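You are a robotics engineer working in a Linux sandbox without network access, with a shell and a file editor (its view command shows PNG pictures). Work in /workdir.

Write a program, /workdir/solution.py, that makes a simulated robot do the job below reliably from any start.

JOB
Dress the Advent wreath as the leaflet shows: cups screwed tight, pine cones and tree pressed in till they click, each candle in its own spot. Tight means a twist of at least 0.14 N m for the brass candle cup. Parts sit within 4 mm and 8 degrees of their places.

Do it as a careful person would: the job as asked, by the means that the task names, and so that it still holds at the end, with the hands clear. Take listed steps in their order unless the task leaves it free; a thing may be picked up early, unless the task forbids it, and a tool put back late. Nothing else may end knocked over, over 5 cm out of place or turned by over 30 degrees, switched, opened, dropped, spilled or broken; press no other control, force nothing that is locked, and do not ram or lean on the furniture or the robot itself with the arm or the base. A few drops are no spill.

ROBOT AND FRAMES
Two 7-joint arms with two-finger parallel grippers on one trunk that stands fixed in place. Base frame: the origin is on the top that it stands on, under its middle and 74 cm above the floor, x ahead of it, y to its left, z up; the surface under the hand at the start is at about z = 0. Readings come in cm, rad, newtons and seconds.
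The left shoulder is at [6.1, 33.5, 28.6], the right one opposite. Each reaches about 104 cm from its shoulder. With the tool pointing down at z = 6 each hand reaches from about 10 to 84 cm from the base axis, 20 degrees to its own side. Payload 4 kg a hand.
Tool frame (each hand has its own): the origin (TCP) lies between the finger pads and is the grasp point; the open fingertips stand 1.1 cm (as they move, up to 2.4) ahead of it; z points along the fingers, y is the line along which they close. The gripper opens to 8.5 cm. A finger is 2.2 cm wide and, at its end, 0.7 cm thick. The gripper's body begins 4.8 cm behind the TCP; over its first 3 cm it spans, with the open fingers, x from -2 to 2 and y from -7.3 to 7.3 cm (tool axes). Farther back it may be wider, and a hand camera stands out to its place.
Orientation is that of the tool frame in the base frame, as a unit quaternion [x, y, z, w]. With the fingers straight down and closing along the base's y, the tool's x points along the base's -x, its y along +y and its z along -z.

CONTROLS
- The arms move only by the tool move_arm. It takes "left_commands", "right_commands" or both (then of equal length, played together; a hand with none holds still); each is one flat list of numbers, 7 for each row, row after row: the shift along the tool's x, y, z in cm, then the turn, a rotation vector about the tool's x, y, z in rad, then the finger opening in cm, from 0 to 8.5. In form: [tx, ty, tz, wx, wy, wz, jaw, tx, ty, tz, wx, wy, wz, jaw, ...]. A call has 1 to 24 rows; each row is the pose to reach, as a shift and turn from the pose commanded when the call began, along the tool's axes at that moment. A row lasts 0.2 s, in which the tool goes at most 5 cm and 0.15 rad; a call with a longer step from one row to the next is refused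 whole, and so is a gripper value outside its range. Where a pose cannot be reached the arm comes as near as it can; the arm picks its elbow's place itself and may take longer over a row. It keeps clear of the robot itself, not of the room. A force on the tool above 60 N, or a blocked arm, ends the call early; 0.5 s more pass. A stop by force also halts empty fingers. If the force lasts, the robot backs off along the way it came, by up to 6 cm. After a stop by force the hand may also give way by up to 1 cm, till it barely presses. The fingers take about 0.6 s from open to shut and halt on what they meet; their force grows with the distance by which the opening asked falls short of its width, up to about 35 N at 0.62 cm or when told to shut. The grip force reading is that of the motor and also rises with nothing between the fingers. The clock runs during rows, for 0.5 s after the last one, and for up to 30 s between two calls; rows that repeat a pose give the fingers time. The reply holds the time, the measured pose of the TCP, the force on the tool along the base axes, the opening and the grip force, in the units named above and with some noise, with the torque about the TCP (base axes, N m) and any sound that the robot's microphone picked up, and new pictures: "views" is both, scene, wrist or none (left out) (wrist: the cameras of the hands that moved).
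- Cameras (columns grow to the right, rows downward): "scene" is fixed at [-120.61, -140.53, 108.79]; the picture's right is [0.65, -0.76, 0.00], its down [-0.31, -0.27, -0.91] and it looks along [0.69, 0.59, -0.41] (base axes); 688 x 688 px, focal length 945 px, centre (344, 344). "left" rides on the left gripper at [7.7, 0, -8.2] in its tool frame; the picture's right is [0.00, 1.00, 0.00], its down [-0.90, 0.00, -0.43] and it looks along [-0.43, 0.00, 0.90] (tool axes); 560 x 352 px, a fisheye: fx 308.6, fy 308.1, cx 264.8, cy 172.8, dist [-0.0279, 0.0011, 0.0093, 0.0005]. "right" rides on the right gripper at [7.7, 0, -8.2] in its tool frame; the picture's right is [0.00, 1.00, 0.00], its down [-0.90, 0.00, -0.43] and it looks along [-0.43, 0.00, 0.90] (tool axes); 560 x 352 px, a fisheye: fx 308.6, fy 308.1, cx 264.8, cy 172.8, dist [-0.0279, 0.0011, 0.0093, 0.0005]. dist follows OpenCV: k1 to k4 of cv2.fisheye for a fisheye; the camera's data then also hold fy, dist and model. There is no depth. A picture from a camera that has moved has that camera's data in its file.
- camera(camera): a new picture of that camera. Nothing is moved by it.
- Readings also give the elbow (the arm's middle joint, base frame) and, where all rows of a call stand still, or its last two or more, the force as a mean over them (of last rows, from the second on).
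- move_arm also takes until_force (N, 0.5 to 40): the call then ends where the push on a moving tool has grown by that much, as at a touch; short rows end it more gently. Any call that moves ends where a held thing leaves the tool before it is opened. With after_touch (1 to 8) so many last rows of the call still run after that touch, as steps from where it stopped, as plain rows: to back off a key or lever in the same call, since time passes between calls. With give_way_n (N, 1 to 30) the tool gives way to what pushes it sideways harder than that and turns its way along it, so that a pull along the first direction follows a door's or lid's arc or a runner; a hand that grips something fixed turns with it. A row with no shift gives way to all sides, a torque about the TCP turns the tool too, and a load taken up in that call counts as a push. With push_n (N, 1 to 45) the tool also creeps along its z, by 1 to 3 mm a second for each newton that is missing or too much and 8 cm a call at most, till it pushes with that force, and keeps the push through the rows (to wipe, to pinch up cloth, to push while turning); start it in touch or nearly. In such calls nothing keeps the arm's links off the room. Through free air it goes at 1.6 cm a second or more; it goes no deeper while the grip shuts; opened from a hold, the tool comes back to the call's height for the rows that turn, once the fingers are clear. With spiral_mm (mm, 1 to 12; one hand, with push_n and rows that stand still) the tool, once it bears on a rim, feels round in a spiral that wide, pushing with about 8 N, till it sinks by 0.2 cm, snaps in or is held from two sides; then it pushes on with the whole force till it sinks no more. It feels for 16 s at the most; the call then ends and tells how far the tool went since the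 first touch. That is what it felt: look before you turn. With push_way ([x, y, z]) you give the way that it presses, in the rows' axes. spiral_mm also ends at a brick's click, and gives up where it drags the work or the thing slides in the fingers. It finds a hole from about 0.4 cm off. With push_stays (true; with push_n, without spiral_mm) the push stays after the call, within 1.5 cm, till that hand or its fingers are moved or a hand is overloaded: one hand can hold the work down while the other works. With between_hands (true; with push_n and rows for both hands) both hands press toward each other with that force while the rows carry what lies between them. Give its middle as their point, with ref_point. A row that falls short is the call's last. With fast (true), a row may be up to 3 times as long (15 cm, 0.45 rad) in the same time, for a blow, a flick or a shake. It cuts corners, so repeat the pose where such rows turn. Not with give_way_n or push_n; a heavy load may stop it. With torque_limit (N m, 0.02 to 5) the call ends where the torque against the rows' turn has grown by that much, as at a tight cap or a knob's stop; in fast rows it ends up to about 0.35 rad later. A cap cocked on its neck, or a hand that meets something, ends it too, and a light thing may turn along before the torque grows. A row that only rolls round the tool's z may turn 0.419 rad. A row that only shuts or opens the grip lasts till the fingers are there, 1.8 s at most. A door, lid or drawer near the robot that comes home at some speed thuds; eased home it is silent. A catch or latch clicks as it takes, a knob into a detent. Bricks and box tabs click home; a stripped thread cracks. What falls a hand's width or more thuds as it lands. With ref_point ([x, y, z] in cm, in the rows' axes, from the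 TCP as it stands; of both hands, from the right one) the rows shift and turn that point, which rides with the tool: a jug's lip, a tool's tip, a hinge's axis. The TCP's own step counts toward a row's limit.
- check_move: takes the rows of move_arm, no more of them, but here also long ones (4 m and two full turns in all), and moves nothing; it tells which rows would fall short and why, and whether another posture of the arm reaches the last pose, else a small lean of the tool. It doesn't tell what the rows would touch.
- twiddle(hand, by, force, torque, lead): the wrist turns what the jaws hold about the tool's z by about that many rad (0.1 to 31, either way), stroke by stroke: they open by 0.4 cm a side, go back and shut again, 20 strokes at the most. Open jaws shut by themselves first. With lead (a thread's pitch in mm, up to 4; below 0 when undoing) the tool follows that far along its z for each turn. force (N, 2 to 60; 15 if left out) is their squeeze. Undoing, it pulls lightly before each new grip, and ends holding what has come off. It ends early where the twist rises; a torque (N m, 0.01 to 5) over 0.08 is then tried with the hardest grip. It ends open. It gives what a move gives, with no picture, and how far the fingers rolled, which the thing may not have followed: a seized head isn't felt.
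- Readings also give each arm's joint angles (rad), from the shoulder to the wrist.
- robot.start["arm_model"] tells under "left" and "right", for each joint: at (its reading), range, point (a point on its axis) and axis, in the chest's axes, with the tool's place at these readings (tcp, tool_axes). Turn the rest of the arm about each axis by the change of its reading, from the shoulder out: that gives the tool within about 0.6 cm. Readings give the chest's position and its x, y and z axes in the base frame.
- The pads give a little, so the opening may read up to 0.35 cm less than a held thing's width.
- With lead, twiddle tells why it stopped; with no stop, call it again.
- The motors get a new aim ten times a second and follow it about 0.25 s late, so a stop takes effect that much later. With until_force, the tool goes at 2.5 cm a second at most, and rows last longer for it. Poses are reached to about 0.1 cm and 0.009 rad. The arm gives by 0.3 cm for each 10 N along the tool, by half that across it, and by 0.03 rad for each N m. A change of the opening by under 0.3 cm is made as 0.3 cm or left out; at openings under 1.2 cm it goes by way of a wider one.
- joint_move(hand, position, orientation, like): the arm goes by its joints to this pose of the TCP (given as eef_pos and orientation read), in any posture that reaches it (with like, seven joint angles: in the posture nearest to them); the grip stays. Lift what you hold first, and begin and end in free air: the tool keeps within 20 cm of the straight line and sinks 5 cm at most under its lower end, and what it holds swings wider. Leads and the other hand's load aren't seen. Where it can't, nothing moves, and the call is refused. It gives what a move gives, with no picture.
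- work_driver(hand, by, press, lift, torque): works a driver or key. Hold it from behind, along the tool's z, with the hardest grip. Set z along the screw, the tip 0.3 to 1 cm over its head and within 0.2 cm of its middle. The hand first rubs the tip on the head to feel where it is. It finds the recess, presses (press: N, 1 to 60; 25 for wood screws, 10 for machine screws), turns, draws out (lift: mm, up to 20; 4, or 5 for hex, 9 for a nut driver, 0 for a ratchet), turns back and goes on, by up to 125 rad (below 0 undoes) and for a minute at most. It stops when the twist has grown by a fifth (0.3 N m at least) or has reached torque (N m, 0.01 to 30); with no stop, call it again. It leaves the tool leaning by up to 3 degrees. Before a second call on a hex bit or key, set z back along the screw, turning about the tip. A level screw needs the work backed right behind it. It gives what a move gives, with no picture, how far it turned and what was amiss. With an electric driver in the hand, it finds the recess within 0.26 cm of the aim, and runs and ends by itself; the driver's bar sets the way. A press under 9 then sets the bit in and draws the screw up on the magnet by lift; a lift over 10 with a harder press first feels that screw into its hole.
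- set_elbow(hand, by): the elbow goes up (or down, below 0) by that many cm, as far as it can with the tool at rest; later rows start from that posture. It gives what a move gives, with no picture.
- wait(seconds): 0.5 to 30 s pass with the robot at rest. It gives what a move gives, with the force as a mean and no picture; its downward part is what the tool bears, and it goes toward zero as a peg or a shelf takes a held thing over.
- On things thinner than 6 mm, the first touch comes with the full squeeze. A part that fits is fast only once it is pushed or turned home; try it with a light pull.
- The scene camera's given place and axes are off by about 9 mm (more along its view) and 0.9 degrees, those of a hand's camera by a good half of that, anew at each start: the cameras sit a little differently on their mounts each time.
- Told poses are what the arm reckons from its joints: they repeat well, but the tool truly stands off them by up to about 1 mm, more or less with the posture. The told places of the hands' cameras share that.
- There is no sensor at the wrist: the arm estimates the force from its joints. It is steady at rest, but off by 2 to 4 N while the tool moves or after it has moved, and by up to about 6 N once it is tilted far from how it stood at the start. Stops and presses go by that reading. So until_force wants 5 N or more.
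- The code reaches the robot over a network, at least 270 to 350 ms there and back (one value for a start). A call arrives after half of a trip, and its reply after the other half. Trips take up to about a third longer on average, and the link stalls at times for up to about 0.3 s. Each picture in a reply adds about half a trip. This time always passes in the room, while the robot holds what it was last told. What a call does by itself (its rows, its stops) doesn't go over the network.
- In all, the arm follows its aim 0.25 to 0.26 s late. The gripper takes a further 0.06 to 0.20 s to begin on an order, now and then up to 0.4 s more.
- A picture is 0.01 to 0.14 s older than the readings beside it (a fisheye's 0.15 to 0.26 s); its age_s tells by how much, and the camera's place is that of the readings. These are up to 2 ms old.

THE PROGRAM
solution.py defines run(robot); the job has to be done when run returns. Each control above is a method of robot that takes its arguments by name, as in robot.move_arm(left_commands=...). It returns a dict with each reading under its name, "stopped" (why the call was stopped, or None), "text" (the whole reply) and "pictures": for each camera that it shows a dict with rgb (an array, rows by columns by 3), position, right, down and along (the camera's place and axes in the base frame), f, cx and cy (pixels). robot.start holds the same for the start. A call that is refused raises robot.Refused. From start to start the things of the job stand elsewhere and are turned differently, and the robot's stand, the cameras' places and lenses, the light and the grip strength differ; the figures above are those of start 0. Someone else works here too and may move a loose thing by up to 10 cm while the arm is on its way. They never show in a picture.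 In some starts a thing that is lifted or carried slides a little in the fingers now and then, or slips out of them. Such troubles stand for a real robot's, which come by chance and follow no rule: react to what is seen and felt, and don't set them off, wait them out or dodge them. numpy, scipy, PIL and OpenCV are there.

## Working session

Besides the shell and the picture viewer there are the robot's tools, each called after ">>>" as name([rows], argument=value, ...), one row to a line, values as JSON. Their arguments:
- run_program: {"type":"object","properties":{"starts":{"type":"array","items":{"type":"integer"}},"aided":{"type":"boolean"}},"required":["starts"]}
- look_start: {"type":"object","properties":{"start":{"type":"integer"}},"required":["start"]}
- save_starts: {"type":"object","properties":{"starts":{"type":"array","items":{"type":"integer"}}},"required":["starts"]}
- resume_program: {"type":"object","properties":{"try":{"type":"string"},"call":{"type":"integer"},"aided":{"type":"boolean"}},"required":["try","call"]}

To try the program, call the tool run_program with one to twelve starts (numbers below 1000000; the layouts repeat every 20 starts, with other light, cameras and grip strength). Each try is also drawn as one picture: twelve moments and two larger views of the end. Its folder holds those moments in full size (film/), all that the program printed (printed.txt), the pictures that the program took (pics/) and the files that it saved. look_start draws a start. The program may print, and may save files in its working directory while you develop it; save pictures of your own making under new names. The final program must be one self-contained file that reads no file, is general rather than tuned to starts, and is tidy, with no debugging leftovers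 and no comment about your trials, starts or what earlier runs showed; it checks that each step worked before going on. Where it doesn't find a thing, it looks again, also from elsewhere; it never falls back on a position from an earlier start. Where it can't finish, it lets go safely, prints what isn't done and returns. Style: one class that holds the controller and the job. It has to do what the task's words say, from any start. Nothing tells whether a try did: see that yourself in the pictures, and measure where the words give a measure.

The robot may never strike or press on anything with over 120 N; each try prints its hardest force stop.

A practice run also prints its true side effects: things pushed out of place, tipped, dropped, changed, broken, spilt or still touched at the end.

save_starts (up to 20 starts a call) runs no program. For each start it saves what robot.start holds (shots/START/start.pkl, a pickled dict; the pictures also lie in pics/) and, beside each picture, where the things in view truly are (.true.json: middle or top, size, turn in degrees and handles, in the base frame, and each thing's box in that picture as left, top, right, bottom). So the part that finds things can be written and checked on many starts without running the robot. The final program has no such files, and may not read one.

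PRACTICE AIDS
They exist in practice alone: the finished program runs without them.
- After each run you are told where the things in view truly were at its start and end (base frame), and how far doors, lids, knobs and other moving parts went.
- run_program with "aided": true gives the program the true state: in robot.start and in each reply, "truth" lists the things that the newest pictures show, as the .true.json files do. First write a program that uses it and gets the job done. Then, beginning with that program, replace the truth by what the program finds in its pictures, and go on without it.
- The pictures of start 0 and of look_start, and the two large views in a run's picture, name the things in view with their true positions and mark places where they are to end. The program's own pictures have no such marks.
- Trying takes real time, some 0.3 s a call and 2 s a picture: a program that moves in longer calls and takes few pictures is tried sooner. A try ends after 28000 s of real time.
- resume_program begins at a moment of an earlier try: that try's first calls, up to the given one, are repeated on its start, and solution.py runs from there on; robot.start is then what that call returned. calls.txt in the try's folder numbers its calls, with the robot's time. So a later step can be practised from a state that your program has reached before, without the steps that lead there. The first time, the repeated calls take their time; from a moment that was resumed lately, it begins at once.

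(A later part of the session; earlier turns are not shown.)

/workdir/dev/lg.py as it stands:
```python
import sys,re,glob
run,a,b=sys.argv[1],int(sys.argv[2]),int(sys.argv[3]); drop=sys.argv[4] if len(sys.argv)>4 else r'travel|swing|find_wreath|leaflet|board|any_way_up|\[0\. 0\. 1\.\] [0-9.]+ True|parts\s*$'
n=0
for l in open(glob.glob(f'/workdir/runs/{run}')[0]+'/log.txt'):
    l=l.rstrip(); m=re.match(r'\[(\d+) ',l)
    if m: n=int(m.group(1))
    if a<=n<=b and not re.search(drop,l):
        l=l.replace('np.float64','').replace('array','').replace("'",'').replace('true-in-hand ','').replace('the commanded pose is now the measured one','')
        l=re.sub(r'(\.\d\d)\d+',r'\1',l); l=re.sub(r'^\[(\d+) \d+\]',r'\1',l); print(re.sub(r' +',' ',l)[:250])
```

```bash
cd /workdir && d=$(ls -d runs/0*_start57 | tail -1); sed -E 's/ +/ /g; s/\[ /[/g; s/([0-9]\.[0-9])[0-9]* /\1 /g; s/ideal \[[^]]*\]//' $d/log.txt | cut -c1-170 | grep -v swing | head -56
```

```text
16 swung [28.9 32.9 30. 0. -0.35] el [-12.1 33.4 66.48]  q [-0.0 -0.4 0. 2.2 -0. 0.9 0.01] dq 0.0 
18 hop True miss 0.0 real 1.2 [29.1 27.2 29.3 -0.4 -0.3 ] el [-8.9 35.3 67.89]  q [0.1 -0.3 0.0 2.2 -0.1 1.0 0.4 ] dq 0.0 
20 hop True miss 0.0 real 1.0 [29.3 20.1 28.6 -1.0 -0.23] el [-1.9 36.1 69.81]  q [0.3 -0.2 -0. 2.1 -0.1 1.0 0.79] dq 0.0 
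22 hop True miss 0.1 real 0.8 [29.4 14.4 27.9 -1.5 -0.17] el [4.1 34.4 70.59]  q [0.4 -0.0 -0.0 2.0 -0.1 1.0 1.06] dq 0.0 
24 hop True miss 0.0 real 1.1 [29.6 8.7 27.3 -1.9 -0.12] el [9.2 31.1 70.51]  q [0.6 0.0 -0.0 1.8 -0.1 1.1 1.32] dq 0.0 
26 hop True miss 0.0 real 1.0 [29.8 1.6 26.6 -2.5 -0.05] el [13.3 25.6 69.29]  q [0.8 0.2 -0.0 1.7 -0.0 1.1 1.67] dq 0.0 
28 hop True miss 0.0 real 1.0 [29.9 -4.0 25.9 -3. -0. ] el [14.4 20.9 67.99]  q [1. 0.3 0.0 1.5 -0. 1.2 2.01] dq 0.0 
30 hop True miss 0.0 real 1.3 [30. -4.0 25.9 -2.5 0. ] el [14.2 20.7 68.01]  q [1.0 0.3 0.0 1.5 -0.0 1.2 1.55] dq 0.0 
33 hop True miss 0.0 real 1.1 [29.9 -4.0 25.9 -2.0 0. ] el [14.5 20.8 67.98]  q [1. 0.3 0.0 1.5 -0.0 1.2 1.07] dq 0.0 
35 hop True miss 0.0 real 1.3 [29.9 -4.0 25.9 -1.4 0. ] el [14.7 21.0 68. ]  q [0.9 0.3 -0.0 1.5 0.0 1.2 0.48] dq 0.0 
38 hop True miss 0.0 real 1.3 [30.0 -3.9 25.9 -1. 0. ] el [14.4 20.9 68. ]  q [0.9 0.3 0. 1.5 -0.0 1.2 0.01] dq 0.0 
40 hop True miss 0.0 real 1.2 [30.0 -3.9 26.8 -0.5 -0. ] el [14.2 21.2 68.09]  q [1. 0.3 0.0 1.5 -0.0 1.2 -0.46] dq 0.0 
42 hop True miss 0.0 real 1.3 [29.9 -3.9 27.9 -0.0 -0. ] el [14.1 21.4 68.21]  q [0.9 0.3 -0. 1.5 0. 1.2 -0.94] dq 0.0 
45 hop True miss 0.0 real 1.5 [30. -4. 29.0 0.5 -0. ] el [13.9 21.8 68.39]  q [0.9 0.3 0. 1.5 -0. 1.3 -1.52] dq 0.0 
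48 hop True miss 0.0 real 1.1 [29.9 -4.0 30.0 1. 0. ] el [13.4 21.7 68.5 ]  q [1.0 0.3 0.0 1.4 -0.0 1.3 -1.98] dq 0.0 
50 hop True miss 0.0 real 1.3 [28.3 10.7 31.0 0.8 -0. ] el [7.1 32.5 70.59]  q [0.8 0.0 0.0 1.8 -0. 1.2 -1.65] dq 0.0 
52 hop True miss 0.0 real 1.3 [26.7 25.3 32. 0.7 -0. ] el [-1.8 36.3 69.83]  q [0.3 -0.2 -0.0 2. -0. 1.3 -1.08] dq 0.0 
56 hop True miss 0.0 real 1.7 [24.9 40. 32.9 0.6 0. ] el [-4.3 29.7 69.31]  q [-0.3 -0.2 0.0 2. -0. 1.4 -0.24] dq 0.0 
58 hop True miss 0.0 real 1.3 [26.2 31.1 31.2 0.1 0. ] el [-4.1 34.3 69.41]  q [0.0 -0.2 -0.0 2.0 0. 1.3 -0.23] dq 0.0 
60 hop True miss 0.0 real 1.0 [27.4 22.4 29.4 -0.3 0. ] el [0.9 35.9 70.31]  q [0.4 -0.1 -0.0 2.0 0. 1.2 -0.15] dq 0.0 
61 hop True miss 0.0 real 0.8 [28.7 13.6 27.7 -0.7 0. ] el [7.2 32.9 70.59]  q [0.5 0.0 -0.1 1.9 0.0 1.1 0.05] dq 0.1 
63 hop True miss 0.0 real 1.1 [30.0 4.9 25.9 -1.2 0.01] el [12.1 27.2 69.8 ]  q [0.8 0.2 -0.0 1.7 0.0 1.1 0.33] dq 0.0 
65 hop True miss 0.0 real 0.9 [28.7 15.2 27.7 -0.7 0.01] el [6.3 33.5 70.7 ]  q [0.7 -0. 0.0 1.9 0. 1.1 0.09] dq 0.0 
67 hop True miss 0.1 real 0.9 [27.4 25.5 29.4 -0.3 0. ] el [-0.6 35.8 70.11]  q [0.3 -0.1 0. 2.0 -0. 1.2 -0.03] dq 0.0 
69 hop True miss 0.0 real 1.3 [26.2 35.8 31.2 0.1 0. ] el [-4.0 32.3 69.4 ]  q [-0.1 -0.2 0.0 2.0 0. 1.3 -0.01] dq 0.0 
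71 hop True miss 0.0 real 1.1 [25.0 46.0 32.9 0.6 -0. ] el [-0.9 29.2 69.89]  q [-0.5 -0.1 0.0 1.9 0. 1.3 0. ] dq 0.0 
73 hop True miss 0.0 real 1.2 [28.0 32.0 31.2 0.6 0.17] el [2.1 33. 70.5 ]  q [-0.1 -0.0 -0.0 1.9 -0.0 1.4 -0.52] dq 0.0 
75 hop True miss 0.0 real 1.2 [30.4 20.9 29.8 0.6 0.31] el [9.3 32.8 70.51]  q [0.1 0.0 -0.0 1.8 -0.2 1.4 -0.78] dq 0.0 
77 hop True miss 0.0 real 1.0 [33.5 7.0 28.0 0.6 0.48] el [18.7 28.1 68.39]  q [0.4 0.3 -0.0 1.6 -0.4 1.4 -0.96] dq 0.0 
79 hop True miss 0.0 real 0.9 [35.9 -4.1 26.7 0.6 0.62] el [25.4 22.5 64.4 ]  q [0.5 0.5 -0.0 1.4 -0.5 1.4 -1.05] dq 0.0 
81 hop True miss 0.1 real 1.2 [38.9 -18.0 24.9 0.7 0.79] el [31.9 14.6 56.1 ]  q [0.6 0.8 -0.0 1.0 -0.7 1.5 -1.2 ] dq 0.0 
83 hop True miss 0.0 real 1.1 [37.5 -11.4 24.9 0.2 0.43] el [27.8 13.4 58.7 ]  q [0.7 0.7 -0. 0.9 -0.3 1.6 -0.98] dq 0.0 
85 hop True miss 0.0 real 1.1 [36.2 -4.8 24.9 -0.2 0.07] el [19.7 17.8 65.4 ]  q [0.8 0.5 -0.0 1.3 -0.0 1.3 -0.65] dq 0.0 
88 hop True miss 0.0 real 1.5 [34.7 1.7 24.9 -0.6 -0.28] el [10.9 28.5 70.12]  q [0.8 0.1 -0.0 1.9 0.0 0.7 -0.27] dq 0.0 
93 hop True miss 0.0 real 2.9 [33.3 8.4 25. -1.1 -0.64] el [3.8 34.6 70.61]  q [0.4 -0.0 0.0 2.3 -0.9 0.5 1.44] dq 0.0 
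98 hop True miss 0.0 real 2.4 [32. 14.9 25.0 -1.5 -0.99] el [16.6 36.4 69.1 ]  q [-0.2 0.2 0.0 2.3 -1.0 1.2 2.61] dq 0.0 
100 hop True miss 0.1 real 1.2 [31.9 14.9 13.9 -1.5 -0.99] el [29.7 42. 62.2 ]  q [-0.3 0.6 -0.0 2.4 -1.2 0.9 3.06] dq 0.0 
102 hop True miss 0.0 real 1.3 [31.9 14.9 22.0 -1.5 -0.99] el [19.9 38.0 68. ]  q [-0.3 0.3 -0.0 2.3 -1.0 1.1 2.72] dq 0.0 
104 hop True miss 0.0 real 0.9 [32. 14.9 30.0 -1.5 -0.99] el [11.4 35.3 70.29]  q [-0.3 0.1 -0.0 2.2 -0.9 1.3 2.42] dq 0.0 
106 hop True miss 0.0 real 1.1 [29.4 18.2 29.2 -1.0 -0.84] el [-6.5 28.3 68.51]  q [-0.4 -0.3 0.0 2.5 -1. 1.0 1.99] dq 0.0 
106 hop False miss 3.4 real 0.4 [29.4 18.2 29.2 -1.0 -0.84] el [-6.5 28.3 68.51]  q [-0.4 -0.3 0.0 2.5 -1. 1.0 1.99] dq 0.0 
118 hop True miss 0.0 real 5.7 [24.6 24.1 27.6 -0.0 -0.57] el [2.0 52.7 65.5 ]  q [1.3 -0.5 0.0 2.4 0.6 1.1 -1.58] dq 0.0 
119 hop True miss 0.0 real 1.0 [22.6 26.7 26.9 0.4 -0.45] el [-0.0 47.6 67.6 ]  q [1.1 -0.3 -0.0 2.3 0.4 1.2 -1.79] dq 0.0 
121 hop True miss 0.0 real 0.9 [20.0 30.0 26.0 1.0 -0.3 ] el [-2.9 45.0 67.88]  q [0.9 -0.3 0.0 2.3 0.3 1.2 -1.98] dq 0.0 
124 hop True miss 0.0 real 1.3 [23.0 24.9 26.0 0.5 -0.23] el [-2.4 42.7 68.71]  q [0.8 -0.3 0.0 2.2 0.2 1.1 -1.45] dq 0.0 
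126 hop True miss 0.0 real 1.4 [26.1 19.6 25.9 0.0 -0.16] el [0.6 38.7 69.89]  q [0.7 -0.1 0.0 2.2 0.1 1.0 -0.86] dq 0.0 
129 hop True miss 0.0 real 1.8 [29.9 13.1 25.9 -0.5 -0.06] el [7.0 32.7 70.7 ]  q [0.7 0.0 0.0 2. 0.0 1.0 -0.17] dq 0.0 
132 hop True miss 0.0 real 1.1 [33.0 7.9 26.0 -1. 0. ] el [12.2 27.7 69.82]  q [0.7 0.2 0.0 1.8 -0.0 1.1 0.27] dq 0.0 
138 long True [29.9 -3.9 26. -3. -0. ] el [14.5 20.9 68.01]  q [0.9 0.3 -0. 1.5 0. 1.2 2.01] dq 0.0 
145 long True [25. 39.9 33. 0.6 -0. ] el [-4.4 30.0 69.31]  q [-0.3 -0.2 0.0 2. 0.0 1.4 -0.26] dq 0.0 
149 long True [38.9 -18.0 25.0 0.7 0.79] el [32. 14.7 56.19]  q [0.6 0.8 -0.0 1.0 -0.7 1.5 -1.2 ] dq 0.0 
160 long True [32.0 14.9 30.0 -1.5 -0.99] el [11.4 35.3 70.31]  q [-0.3 0.1 -0.0 2.2 -0.9 1.3 2.41] dq 0.0 
clock: 160.3
left_eef_pos: [32.02, 14.96, 30.03]
left_orientation: [0.623, -0.622, 0.336, 0.334]
left_wrist_force: [1.1, 1.9, -0.8]
```

```bash
cd /workdir; N='travel|swing|find_wreath|leaflet|board|any_way_up|\[0\. 0\. 1\.\] [0-9.]+ True|parts\s*$|locate|wreath|view|held'; python3 dev/lg.py 015_start59 655 728 "$N" | cut -c1-200 | head -22; echo ======; python3 dev/lg.py 015_start50 410 526 "$N" | cut -c1-200 | head -24
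```

```text
655 home pink 0.69 [-0.03 0. -0.07 -0.01 0.01 0. ]
655 home green 0.6 [ 0. 0.01 -0.1 -0. 0. 0. ]
655 home red 0.77 [-0.03 -0.02 -0.24 0.01 -0. 0. ]
 cream [39.31 7. 3.37] [-0.72 0.64 0.26] 0.65 False
655 STEP (cream, 135)
664 examined cream [39.36 7.01 3.46] [-0.72 0.64 0.27] 0.64
666 drag cream [33.39 12.2 6.82] [-0.5 0.87 0. ]
680 examined cream [39.31 7.06 3.45] [-0.72 0.64 0.27] 0.63
680 drag cream [33.62 12. 6.71] [-0.5 0.87 0. ]
693 examined cream [39.21 7.17 3.92] [-0.73 0.65 0.21] 0.63
695 drag cream [33.92 11.7 6.54] [-0.5 0.87 0. ]
708 examined cream [38.85 7.62 3.54] [-0.72 0.64 0.27] 0.63
708 drag cream [33.94 11.76 6.46] [-0.17 0.98 0. ]
721 examined cream [38.08 7.15 5.74] [-0.66 0.75 0. ] 0.59
721 drag cream [34.05 11.86 6.85] [-0.5 0.87 0. ]
728 TROUBLE the cream could not be brought into a pose to work from
======
 cone [ 32.46 -11.41 2.13] [-0.9 0.37 -0.22] 0.44 False
 cream [24.54 29.58 0.2 ] [0. 0. 1.] 0.36 False
414 STEP (cone, 90)
421 examined cone [ 32.45 -11.37 2.07] [-0.91 0.36 -0.23] 0.37
421 stopovers 1.7 46 -2.4 1.2
421 plan cone [ 32.45 -11.37 2.07] [-0.91 0.36 -0.23] {cost: 0.0, hand: right, height: 3.1, width: 2.86, risk: 0.16, offset: [-2.81, 1.1, 0.74, 5.91, 0.0], spare: 1.8, merit: -2.4, goal: (([ 58.39, -1
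432 gripped 3.17 at [ 29.65 -10.26 2.81 5.91 0. ]
444 examined cone [ 57.87 -14.7 2.02] [-0.47 -0.85 -0.22] 0.41
444 stopovers 1.7 46 -2.4 1.7
444 plan cone [ 57.87 -14.7 2.02] [-0.47 -0.85 -0.22] {cost: 0.87, hand: right, height: 3.1, width: 2.86, risk: 0.16, offset: [-1.46, -2.65, 0.75, 1.07, 0.0], spare: 1.8, merit: -2.4, goal: (([ 58.39,
455 gripped 3.07 at [ 56.5 -17.39 2.77 1.07 0. ]
467 examined cone [ 58.42 -14.81 2.2 ] [-0.5 -0.83 -0.24] 0.41
467 stopovers 1.7 46 -2.4 1.63
467 plan cone [ 58.42 -14.81 2.2 ] [-0.5 -0.83 -0.24] {cost: 0.93, hand: right, height: 3.1, width: 2.86, risk: 0.16, offset: [-1.56, -2.58, 0.71, 1.03, 0.0], spare: 1.8, merit: -2.4, goal: (([ 58.39,
478 gripped 3.07 at [ 56.92 -17.37 2.91 1.03 0. ]
490 examined cone [ 58.29 -14.97 2.24] [-0.51 -0.82 -0.24] 0.41
490 stopovers 1.7 46 -2.4 1.64
490 plan cone [ 58.29 -14.97 2.24] [-0.51 -0.82 -0.24] {cost: 0.91, hand: right, height: 3.1, width: 2.86, risk: 0.16, offset: [-1.59, -2.56, 0.69, 1.01, 0.0], spare: 1.8, merit: -2.4, goal: (([ 58.39
498 gripped 3.07 at [ 56.78 -17.54 2.93 1.01 0. ]
510 examined cone [ 59.99 -15.97 2.26] [-0.62 -0.74 -0.24] 0.38
510 stopovers 1.7 46 -2.4 1.49
510 plan cone [ 59.99 -15.97 2.26] [-0.62 -0.74 -0.24] {cost: 1.08, hand: right, height: 3.1, width: 2.86, risk: 0.16, offset: [-1.93, -2.3, 0.69, 0.87, 0.0], spare: 1.8, merit: -2.4, goal: (([ 58.39,
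521 gripped 3.07 at [ 58.05 -18.3 2.94 0.87 0. ]
526 TROUBLE the cone could not be brought into a pose to work from
```

```bash
cd /workdir && wc -l dev/core.py && sed -n 1,420p dev/core.py
```

```text
1358 dev/core.py
"""Dress the Advent wreath: cups screwed on, tree and cones clicked in, candles set in their cups.

Lengths are in cm and angles in rad. A pose is x, y, z, yaw, tilt. A part is a turned shape with a foot and an axis.
"""
from functools import lru_cache
from itertools import product
from types import SimpleNamespace

import cv2
import numpy as np
from scipy import ndimage
from scipy.optimize import least_squares
from scipy.spatial import cKDTree
from scipy.spatial.transform import Rotation

HANDS = ("left", "right")
UP = np.array([0.0, 0.0, 1.0])
TWISTS = np.eye(6)

# The leaflet's steps: the part, and its place in degrees anticlockwise from the bow (None is the middle).
STEPS = [("cup", 45), ("cup", 135), ("cup", 315), ("cup", 225), ("tree", None),
         ("cone", 90), ("cone", 180), ("cone", 0), ("cone", 270),
         ("red", 45), ("pink", 315), ("green", 225), ("cream", 135)]
TIGHT = .25

BOARD_TOP, PLATE_TOP, RING = 1.8, 2.4, 7.2
CANDLES = {"red": 7.5, "pink": 9.0, "green": 10.5, "cream": 12.0}
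# Height above the part's foot, and radius there.
OUTLINE = {
    "cup": [(0, .87), (1.25, .87), (1.25, 2.1), (1.42, 2.1), (1.42, 1.48), (3.4, 1.48)],
    "cone": [(0, .3), (1.4, .3), (1.4, .65), (2.0, 1.16), (2.8, 1.43), (3.6, 1.33), (4.4, 1.03), (5.2, .59), (5.6, .3)],
    "tree": [(0, .35), (1.4, .35), (1.4, .8), (3.1, .8), (3.1, 2.42), (5.8, 1.3), (5.8, 1.96), (8.5, .9), (8.5, 1.45),
             (11.0, .2)],
    **{name: [(0, 1.1), (tall - 1.15, 1.1), (tall, .28)] for name, tall in CANDLES.items()},
}
# Up to this height a part is bare wood.
BARE = {"cone": 1.2, "tree": 2.8}
FIR = [(2.4, 10.3), (3.6, 10.5), (4.2, 11.1), (4.35, 11.7), (3.9, 12.5), (2.9, 13.1), (0, 13.2)]
# Heights above its foot at which a part can be held, best first, and how far the fingertips go past them at most.
GRIPS = {"cup": ((2.6, 1.35), .9), "cone": ((3.1,), 1.0), "tree": ((8.5, 5.8, 3.1), 1.2),
         **{name: ((tall - 2.6, tall / 2, tall - 4.5, 2.5), 1.4) for name, tall in CANDLES.items()}}
# Height of a part's foot where it meets the mouth of its seat, where it is surely in, and where it is home.
MOUTH = {"cup": 4.5, "cone": PLATE_TOP, "tree": PLATE_TOP, **dict.fromkeys(CANDLES, 7.0)}
ENTERED = {"cup": 4.3, "cone": 1.8, "tree": 1.8, **dict.fromkeys(CANDLES, 6.4)}
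HOME = {"cup": 3.6, "cone": 1.0, "tree": 1.0, **dict.fromkeys(CANDLES, 5.0)}
# How deep a part stands in the board that it comes on.
SOCKET = {"cup": 0, "cone": 1.4, "tree": 1.4, **dict.fromkeys(CANDLES, 1.6)}
# The leans from upright at which a part rests on a flat top.
RESTS = {"cup": (0, .77, 1.9), "cone": (1.7,), "tree": (1.8,), **dict.fromkeys(CANDLES, (0, np.pi / 2))}

# Tints relative to the table's: least brightness, a dim and a bright sample, and the spread in hue.
COLOURS = {
    "table": (-.6, (-.1, 0, 0), (.3, .02, -.02), (.022, .018)),
    "board": (-.45, (0, .21, .055), (.45, .17, .015), (.018, .018)),
    "plate": (-.4, (0, .24, .13), (.6, .17, .07), (.02, .028)),
    "fir": (-1.4, (-.6, -.065, .06), (-.25, -.03, .03), (.04, .035)),
    "dark": (-1.6, (-1, .10, -.087), (-.3, .10, -.085), (.025, .03)),
    "tree": (-.25, (0, .125, -.05), (.8, .09, -.10), (.018, .022)),
    "cup": (-1.1, (-.4, .37, .5), (.5, .18, .2), (.06, .12)),
    "cone": (-1.5, (-1.3, .26, .04), (-.25, .32, .12), (.032, .035)),
    "red": (-1.1, (-.3, .82, -.045), (0, .75, -.06), (.11, .03)),
    "pink": (-.7, (0, .5, -.06), (.45, .37, -.085), (.04, .025)),
    "green": (-.7, (-.1, .005, .102), (.35, -.005, .06), (.022, .022)),
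    "cream": (-.5, (0, .163, .03), (.65, .105, -.05), (.017, .02)),
}
MISTAKEN_FOR = {"tree": "cream", "cream": "tree", "red": "pink"}
# Poses in which the left hand waits, and from which it sees its half of the table; the right hand's are mirrored.
PARK = (25, 46, 33, .6, 0)
SURVEY = [(29, 33, 30, 0, -.35), (31, 43, 30, 1.3, -.15), (43, 41, 30, .2, -.4), (43, 15, 30, -.3, -.35),
          (27, 17, 30, -.5, -.1), (26, 24, 30, -1.6, -.25)]
GRID = np.moveaxis(np.mgrid[0:78, -68:76, 0:1][..., 0], 0, -1).astype(float)


def wrap(angle):
    return (angle + np.pi) % (2 * np.pi) - np.pi


def heading(angle):
    return np.array([np.cos(angle), np.sin(angle), 0.0])


def leaning(yaw, lean):
    return np.cos(lean) * UP + np.sin(lean) * heading(yaw)


def above(pose, height):
    return pose + (0, 0, height, 0, 0)


def tool_axes(yaw, tilt):
    """The camera side faces yaw, the fingers close level, and the wrist leans to the camera side by tilt."""
    return np.stack([leaning(yaw, tilt + np.pi / 2), -heading(yaw + np.pi / 2), -leaning(yaw, tilt)], axis=1)


def across(axis):
    return np.linalg.svd(np.reshape(axis, (1, 3)))[2][1:]


def circle(axis, count):
    turn = np.linspace(0, 2 * np.pi, count, endpoint=False)
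    return np.c_[np.cos(turn), np.sin(turn)] @ across(axis)


def surface(outline, foot, axis=UP, step=.7):
    """Points on a turned shape."""
    return np.vstack([foot + h * axis + r * circle(axis, 4 + int(2 * np.pi * r / step))
                      for a, b in zip(outline, outline[1:])
                      for h, r in np.linspace(a, b, 2 + int(np.hypot(*np.subtract(a, b)) / step))])


def new_part(kind, foot, axis=UP, sunk=0):
    return SimpleNamespace(kind=kind, foot=foot, axis=axis, sunk=sunk, step=None, score=0, examined=False)


def middle_of(part):
    return part.foot + OUTLINE[part.kind][-1][0] / 2 * part.axis


def lean_of(part):
    return np.arccos(np.clip(part.axis[2], -1, 1))


def rings(part):
    """Circles round the part, from where it comes out of its hole to its top."""
    outline = OUTLINE[part.kind]
    dense = np.vstack([np.linspace(a, b, 2 + int((b[0] - a[0]) / 1.2)) for a, b in zip(outline, outline[1:])])
    dense = dense[dense[:, 0] > part.sunk - .01]
    return part.foot + dense[:, :1, None] * part.axis + dense[:, 1:, None] * circle(part.axis, 36)


def resting_foot(kind, axis, spot):
    """Where a part's foot is when it rests with its middle over a spot."""
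    part = new_part(kind, np.zeros(3), axis)
    return spot - np.r_[middle_of(part)[:2], rings(part)[..., 2].min()]


def fingertip(gap):
    return np.sqrt(32.7 - (gap / 2 - .5) ** 2) - 3.2


def hand_boxes(gap):
    """The fingers, the gripper, the wrist and the camera as boxes in the tool frame, mirrored to y > 0."""
    y, tip = gap / 2, fingertip(gap)
    return np.array([[(-1.1, y, tip - 3.8), (1.1, y + .75, tip)],
                     [(-.8, y, tip - 3.8), (.8, y + 1.4, tip - .6)],
                     [(-1.95, y, tip - 5.3), (1.95, y + 1.4, tip - 3.8)],
                     [(-1.4, y, tip - 5.7), (1.4, y + 3.15, tip - 4.4)],
                     [(-2, 1.5, -4.8), (2, min(y + 4.0, 7.3), tip - 5.5)],
                     [(-2, 0, -7.8), (2, min(y + 4.5, 7.3), -4.6)],
                     [(-3.8, 0, -14), (3.8, 4.5, -7.8)],
                     [(-4.7, 0, -35), (4.7, 4.7, -14)],
                     [(3.8, 0, -13), (10.5, 2.6, -7.2)],
                     [(0, 0, -18), (8, 4.6, -14)]])


def box_distance(points, boxes):
    points = np.c_[points[:, 0], np.abs(points[:, 1]), points[:, 2]][:, None]
    out = np.maximum(boxes[:, 0] - points, points - boxes[:, 1])
    return (np.linalg.norm(np.maximum(out, 0), axis=2) + np.minimum(out.max(axis=2), 0)).min(initial=9.0)


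@lru_cache(maxsize=None)
def leaning_shape(kind, lean):
    return surface(OUTLINE[kind], np.zeros(3), leaning(0, lean), .25)


@lru_cache(maxsize=None)
def pinch(kind, lean, height, past, yaw, tilt):
    """The TCP, the width and the risk of a pinch on a part that leans toward x, or None if it would not hold."""
    axes, aim = tool_axes(yaw, tilt), height * leaning(0, lean)
    points = (leaning_shape(kind, lean) - aim) @ axes
    inset = np.minimum(1.1 - np.abs(points[:, 0]), past - points[:, 2])
    within, y = inset > .25, points[:, 1]
    if within.sum() < 10 or np.ptp(y[inset > -.2]) > min(np.ptp(y[within]) + .2, 6.2):
        return None
    low, high = y[within].min(), y[within].max()
    one, other = within & (y < low + .04), within & (y > high - .04)
    tcp, width = np.array([0, (low + high) / 2, past - fingertip(high - low)]), high - low
    slant = cKDTree(points[one, ::2]).query(points[other, ::2])[0].min() / width
    if slant > .45 or box_distance(points - tcp, hand_boxes(width + .3)) < 0:
        return None
    shallow = max(0, .85 - min(inset[one].max(), inset[other].max()))
    return aim + axes @ tcp, width, 4 * slant + 5 * shallow + .6 * max(0, width - 3)


def tilt_cost(tilt):
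    return .2 * (abs(tilt) > .01) + abs(tilt) + .5 * tilt ** 2


def seen_from(place, points):
    """How far points lie ahead of and beside a place given as x, y, angle."""
    out = points[..., :2] - place[:2]
    return out @ heading(place[2])[:2], out @ heading(place[2] + np.pi / 2)[:2]


def tint(rgb):
    """Brightness, red against green, and green against blue."""
    logs = np.log(rgb + np.float32(10))
    return np.stack([logs.mean(axis=-1), logs[..., 0] - logs[..., 1], logs[..., 1] - logs[..., 2]], axis=-1)


def table_tint(views):
    """The commonest of the greenest tints, which gives a camera's exposure and colour cast."""
    tints = np.vstack([tint(cv2.blur(view.rgb, (4, 4))[::4, ::4]).reshape(-1, 3) for view in views])
    tints = tints[tints[:, 0] > np.median(tints[:, 0]) - .6]
    table = np.median(tints[tints[:, 1] <= np.percentile(tints[:, 1], 20)], axis=0)
    for radius in (.08, .06, .04, .03):
        table = np.median(tints[np.linalg.norm((tints - table)[:, 1:], axis=1) < radius], axis=0)
    return table.astype(np.float32)


def sample(picture, pixels, border=0):
    flat = pixels.reshape(-1, 2).astype(np.float32)
    rows = np.resize(flat, (len(flat) // 1000 + 1, 1000, 2))
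    values = cv2.remap(picture, rows, None, cv2.INTER_LINEAR, borderValue=border)
    return values.reshape(-1, *picture.shape[2:])[:len(flat)].reshape(*pixels.shape[:-1], *picture.shape[2:])


def paint(mask, loops):
    """Fill what lies between each loop of pixels and the next."""
    for a, b in zip(loops, loops[1:]):
        cv2.fillConvexPoly(mask, cv2.convexHull(np.round(np.vstack([a, b]) * 8).astype(np.int32)), 1, shift=3)
    return mask


def best_match(layers, stencils, degrees, allowed=True):
    """The x, y and angle at which stencils best cover their layers of the grid, and how well they do."""
    offsets, angles = np.moveaxis(np.mgrid[-26:27, -26:27], 0, -1), np.radians(degrees)
    scores = allowed * np.array([np.mean([
        cv2.filter2D(np.float32(layer), -1, np.float32(stencil / stencil.sum()), borderType=cv2.BORDER_CONSTANT)
        for layer, stencil in zip(layers, stencils(*seen_from(np.r_[0, 0, angle], offsets)))], axis=0)
        for angle in angles])
    k, i, j = np.unravel_index(scores.argmax(), scores.shape)
    turn, shift = wrap(angles - angles[k]), GRID[..., :2] - GRID[i, j, :2]
    weight = np.exp((scores - scores.max()) / .015) * (np.abs(turn) < .4)[:, None, None] * (np.abs(shift).max(axis=2) < 4)
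    weight /= weight.sum()
    return np.r_[np.einsum("kij,ijx->x", weight, GRID[..., :2]), angles[k] + weight.sum(axis=(1, 2)) @ turn], scores.max()


class WreathJob:
    """The controller and the job. A step that does not work raises RuntimeError."""

    def __init__(self, robot):
        self.robot = robot
        self.now = robot.start
        self.heard = ""
        self.chance = np.random.default_rng(0)
        self.jaw = {hand: 8.5 for hand in HANDS}
        self.aim = {hand: self.measured(hand) for hand in HANDS}
        self.held = {hand: None for hand in HANDS}
        self.mount = {hand: np.zeros(6) for hand in HANDS}
        self.table = {}
        self.calibrated = set()
        self.wreath = self.leaflet = self.bounds = None
        self.boards, self.parts = [], []
        self.arm = {}
        for hand in HANDS:
            model = robot.start["arm_model"][hand]
            joints = np.array(model["point"] + [model["tcp"]]) + robot.start["chest position"]
            links = np.linalg.norm(np.diff(joints[[1, 3, 5, 7]], axis=0), axis=1)
            self.arm[hand] = SimpleNamespace(shoulder=np.r_[joints[0, :2], joints[1, 2]], links=links,
                                             side=np.sign(joints[0, 1]))
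        self.fixtures = np.vstack([
            surface([(0, 5), (4.5, 5), (4.5, 3.8), (10, 3.8)], np.zeros(3), UP, 1.5),
            np.mgrid[-2:9.1:1, -2.5:2.6:1, 10:12.1:2].reshape(3, -1).T,
            surface([(0, 2), (45, 2)], np.array([.5, 0, 12]), leaning(np.pi, .26), 2.0),
            *(surface([(0, 5), (34, 6)], arm.shoulder * (1, 1, 0), UP, 2.5) for arm in self.arm.values())])
        self.surroundings = np.zeros((0, 3))

    def log(self, *words): pass

    # ---------------------------------------------------------------- arms

    def measured(self, hand):
        return np.array(self.now[hand + "_eef_pos"]), Rotation.from_quat(self.now[hand + "_orientation"]).as_matrix()

    def gap(self, hand):
        return self.now[hand + "_finger_gap"]

    def bearing(self, hand, point):
        out = point[:2] - self.arm[hand].shoulder[:2]
        return np.arctan2(out[1], out[0])

    def wound(self, hand, pose, near):
        """The pose with its yaw within half a turn of this much from the arm's bearing."""
        middle = self.bearing(hand, pose) + near
        return np.r_[pose[:3], middle + wrap(pose[3] - middle), pose[4]]

    def pose(self, hand):
        """The commanded pose, with its yaw wound as the wrist is."""
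        place, axes = self.aim[hand]
        pose = np.r_[place, np.arctan2(axes[0, 1], -axes[1, 1]), np.arctan2(-axes[2, 0], -axes[2, 2])]
        return self.wound(hand, pose, -.5 * self.arm[hand].side * self.now[hand + "_joint angles"][6])

    def posture(self, hand, pose):
        """Joint angles with the elbow straight up."""
        arm, axes = self.arm[hand], tool_axes(*pose[3:])
        upper, fore, wrist = arm.links
        out = pose[:3] - wrist * axes[:, 2] - arm.shoulder
        bearing = np.arctan2(out[1], out[0])
        elbow = np.arccos(np.clip((out @ out - upper ** 2 - fore ** 2) / (2 * upper * fore), -1, 1))
        pitch = np.arctan2(np.hypot(*out[:2]), out[2]) - np.arctan2(fore * np.sin(elbow), upper + fore * np.cos(elbow))
        rest = tool_axes(bearing, pitch + elbow - np.pi).T @ axes
        roll, bend = np.arctan2(-rest[1, 2], -rest[0, 2]), np.arccos(np.clip(rest[2, 2], -1, 1))
        spin = np.arctan2(-rest[2, 1], rest[2, 0])
        return np.array([-arm.side * bearing, pitch, 0, elbow, arm.side * roll, bend, arm.side * spin])

    def reaches(self, hand, pose):
        """Whether a pose is within the joints' ranges and clear of the other, parked hand."""
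        tips_wrist_camera = pose[:3] + [(0, 0, 0), (0, 0, -25), (10.5, 0, -10)] @ tool_axes(*pose[3:]).T
        if (self.arm[hand].side * tips_wrist_camera[:, 1] < (-23, -23, -31)).any():
            return False
        q = self.posture(hand, pose)
        return abs(q[0]) < 2.4 and .3 < q[3] < 2.48 and abs(q[4]) < 2.2 and .2 < q[5] < 1.95

    def call(self, control, hand, /, **arguments):
        """Run a control that moves a hand, and keep track of the commanded pose and of sounds."""
        aim, self.aim[hand] = self.aim[hand], self.measured(hand)
        self.now = getattr(self.robot, control)(**arguments)
        self.heard += str(self.now.get("heard") or "")
        followed = (control == "move_arm" and not self.now["stopped"] and "push_n" not in arguments
                    and np.linalg.norm(self.measured(hand)[0] - aim[0]) < .5)
        self.aim[hand] = aim if followed else self.measured(hand)
        return self.now["stopped"]

    def play(self, hand, frames, **options):
        """One move_arm call through these frames, each a place and axes."""
        place, axes = self.aim[hand]
        rows = [[*(axes.T @ (p - place)), *Rotation.from_matrix(axes.T @ a).as_rotvec(), self.jaw[hand]]
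                for p, a in frames]
        self.aim[hand] = frames[-1]
        return self.call("move_arm", hand, **{hand + "_commands": np.ravel(rows).tolist()}, **options)

    def between(self, hand, poses, step):
        """Poses one row apart along the corners given."""
        rows, a = [], poses[0]
        for b in poses[1:]:
            b = self.wound(hand, b, np.clip(a[3] - self.bearing(hand, a), -.06, .06))
            count = max(np.linalg.norm(b[:3] - a[:3]) / step, np.hypot(*(b[3:] - a[3:])) / .12)
            if count > 1e-3:
                rows += list(np.linspace(a, b, int(np.ceil(count)) + 1)[1:])
            a = b
        return rows or [a]

    def move(self, hand, *poses, step=4.0, **options):
        """Go through the poses on straight lines; tells why it stopped, if it did."""
        frames = [(row[:3], tool_axes(*row[3:])) for row in self.between(hand, [self.pose(hand), *poses], step)]
        while frames:
            place, axes = self.aim[hand]
            turn = Rotation.from_matrix(axes.T @ frames[0][1]).as_rotvec()
            count = int(max(np.linalg.norm(frames[0][0] - place) / 4.5, np.linalg.norm(turn) / .14)) + 1
            frames[:0] = [(place + (frames[0][0] - place) * share, axes @ Rotation.from_rotvec(turn * share).as_matrix())
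                          for share in np.arange(1, count) / count]
            stopped = self.play(hand, frames[:24], **options)
            if stopped or not self.arrived(hand, frames[:24][-1][0], 3.0):
                return stopped
            frames = frames[24:]
        return None

    def arrived(self, hand, pose, within=.6):
        return np.linalg.norm(self.measured(hand)[0] - pose[:3]) < within

    def shift(self, hand, by, **options):
        return self.move(hand, self.pose(hand) + np.r_[by, 0, 0], **options)

    def rise_to(self, hand, height):
        if self.pose(hand)[2] < height - .5:
            self.shift(hand, (height - self.pose(hand)[2]) * UP)

    def stay(self, hand, rows=1, jaw=None, **options):
        if jaw is not None:
            self.jaw[hand] = float(np.clip(jaw, 0, 8.5))
        return self.play(hand, [self.aim[hand]] * rows, **options)

    def settle(self, hand, pose):
        """Take out what the arm misses a place by."""
        for _ in range(3):
            miss = pose[:3] - self.measured(hand)[0]
            if np.linalg.norm(miss[:2]) < .035:
                break
            self.shift(hand, miss)

    def press(self, hand, force, rows, **options):
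        stopped = self.stay(hand, rows, push_n=force, push_way=(self.aim[hand][1].T @ -UP).tolist(), **options)
        self.log("press", force, options, self.measured(hand)[0], self.now[hand + "_wrist_force"], self.heard)
        return stopped

    def swing(self, hand, pose):
        """Go to a pose in free air by the joints, ending with the elbow up; tells whether there was a way."""
        self.log("swing", hand, pose)
        try:
            self.call("joint_move", hand, hand=hand, position=pose[:3].tolist(), like=self.posture(hand, pose).tolist(),
                      orientation=Rotation.from_matrix(tool_axes(*pose[3:])).as_quat().tolist())
        except self.robot.Refused:
            return False
        return True

    # ---------------------------------------------------------------- room for the hand

    def spot(self, angle, z, wreath=None):
        x, y, bow = self.wreath if wreath is None else wreath
        return np.array([x, y, z]) + (0 if angle is None else RING * heading(bow + np.radians(angle)))

    def posts(self):
        return np.vstack([surface([(2.4, 1.1), (3.6, 1.1), (4.5, .3)], self.spot(angle, 0))
                          for kind, angle in STEPS if kind == "cup"])

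    def bow(self):
        box = np.mgrid[12:15.1:1, -3.5:3.6:1, 2.4:5.5:1].reshape(3, -1).T
        return self.spot(None, 0) + Rotation.from_rotvec(self.wreath[2] * UP).apply(box)

    def obstacles(self, but=None):
        """Points on all that stands in the way."""
        points = [self.fixtures, self.surroundings]
        if self.wreath is not None:
            points += [surface(FIR, self.spot(None, 0), UP, .9), self.bow(), self.posts()]
        points += [surface(OUTLINE[part.kind], part.foot, part.axis) for part in self.parts
                   if all(part is not other for other in (but, *self.held.values()))]
        return np.vstack(points)
```

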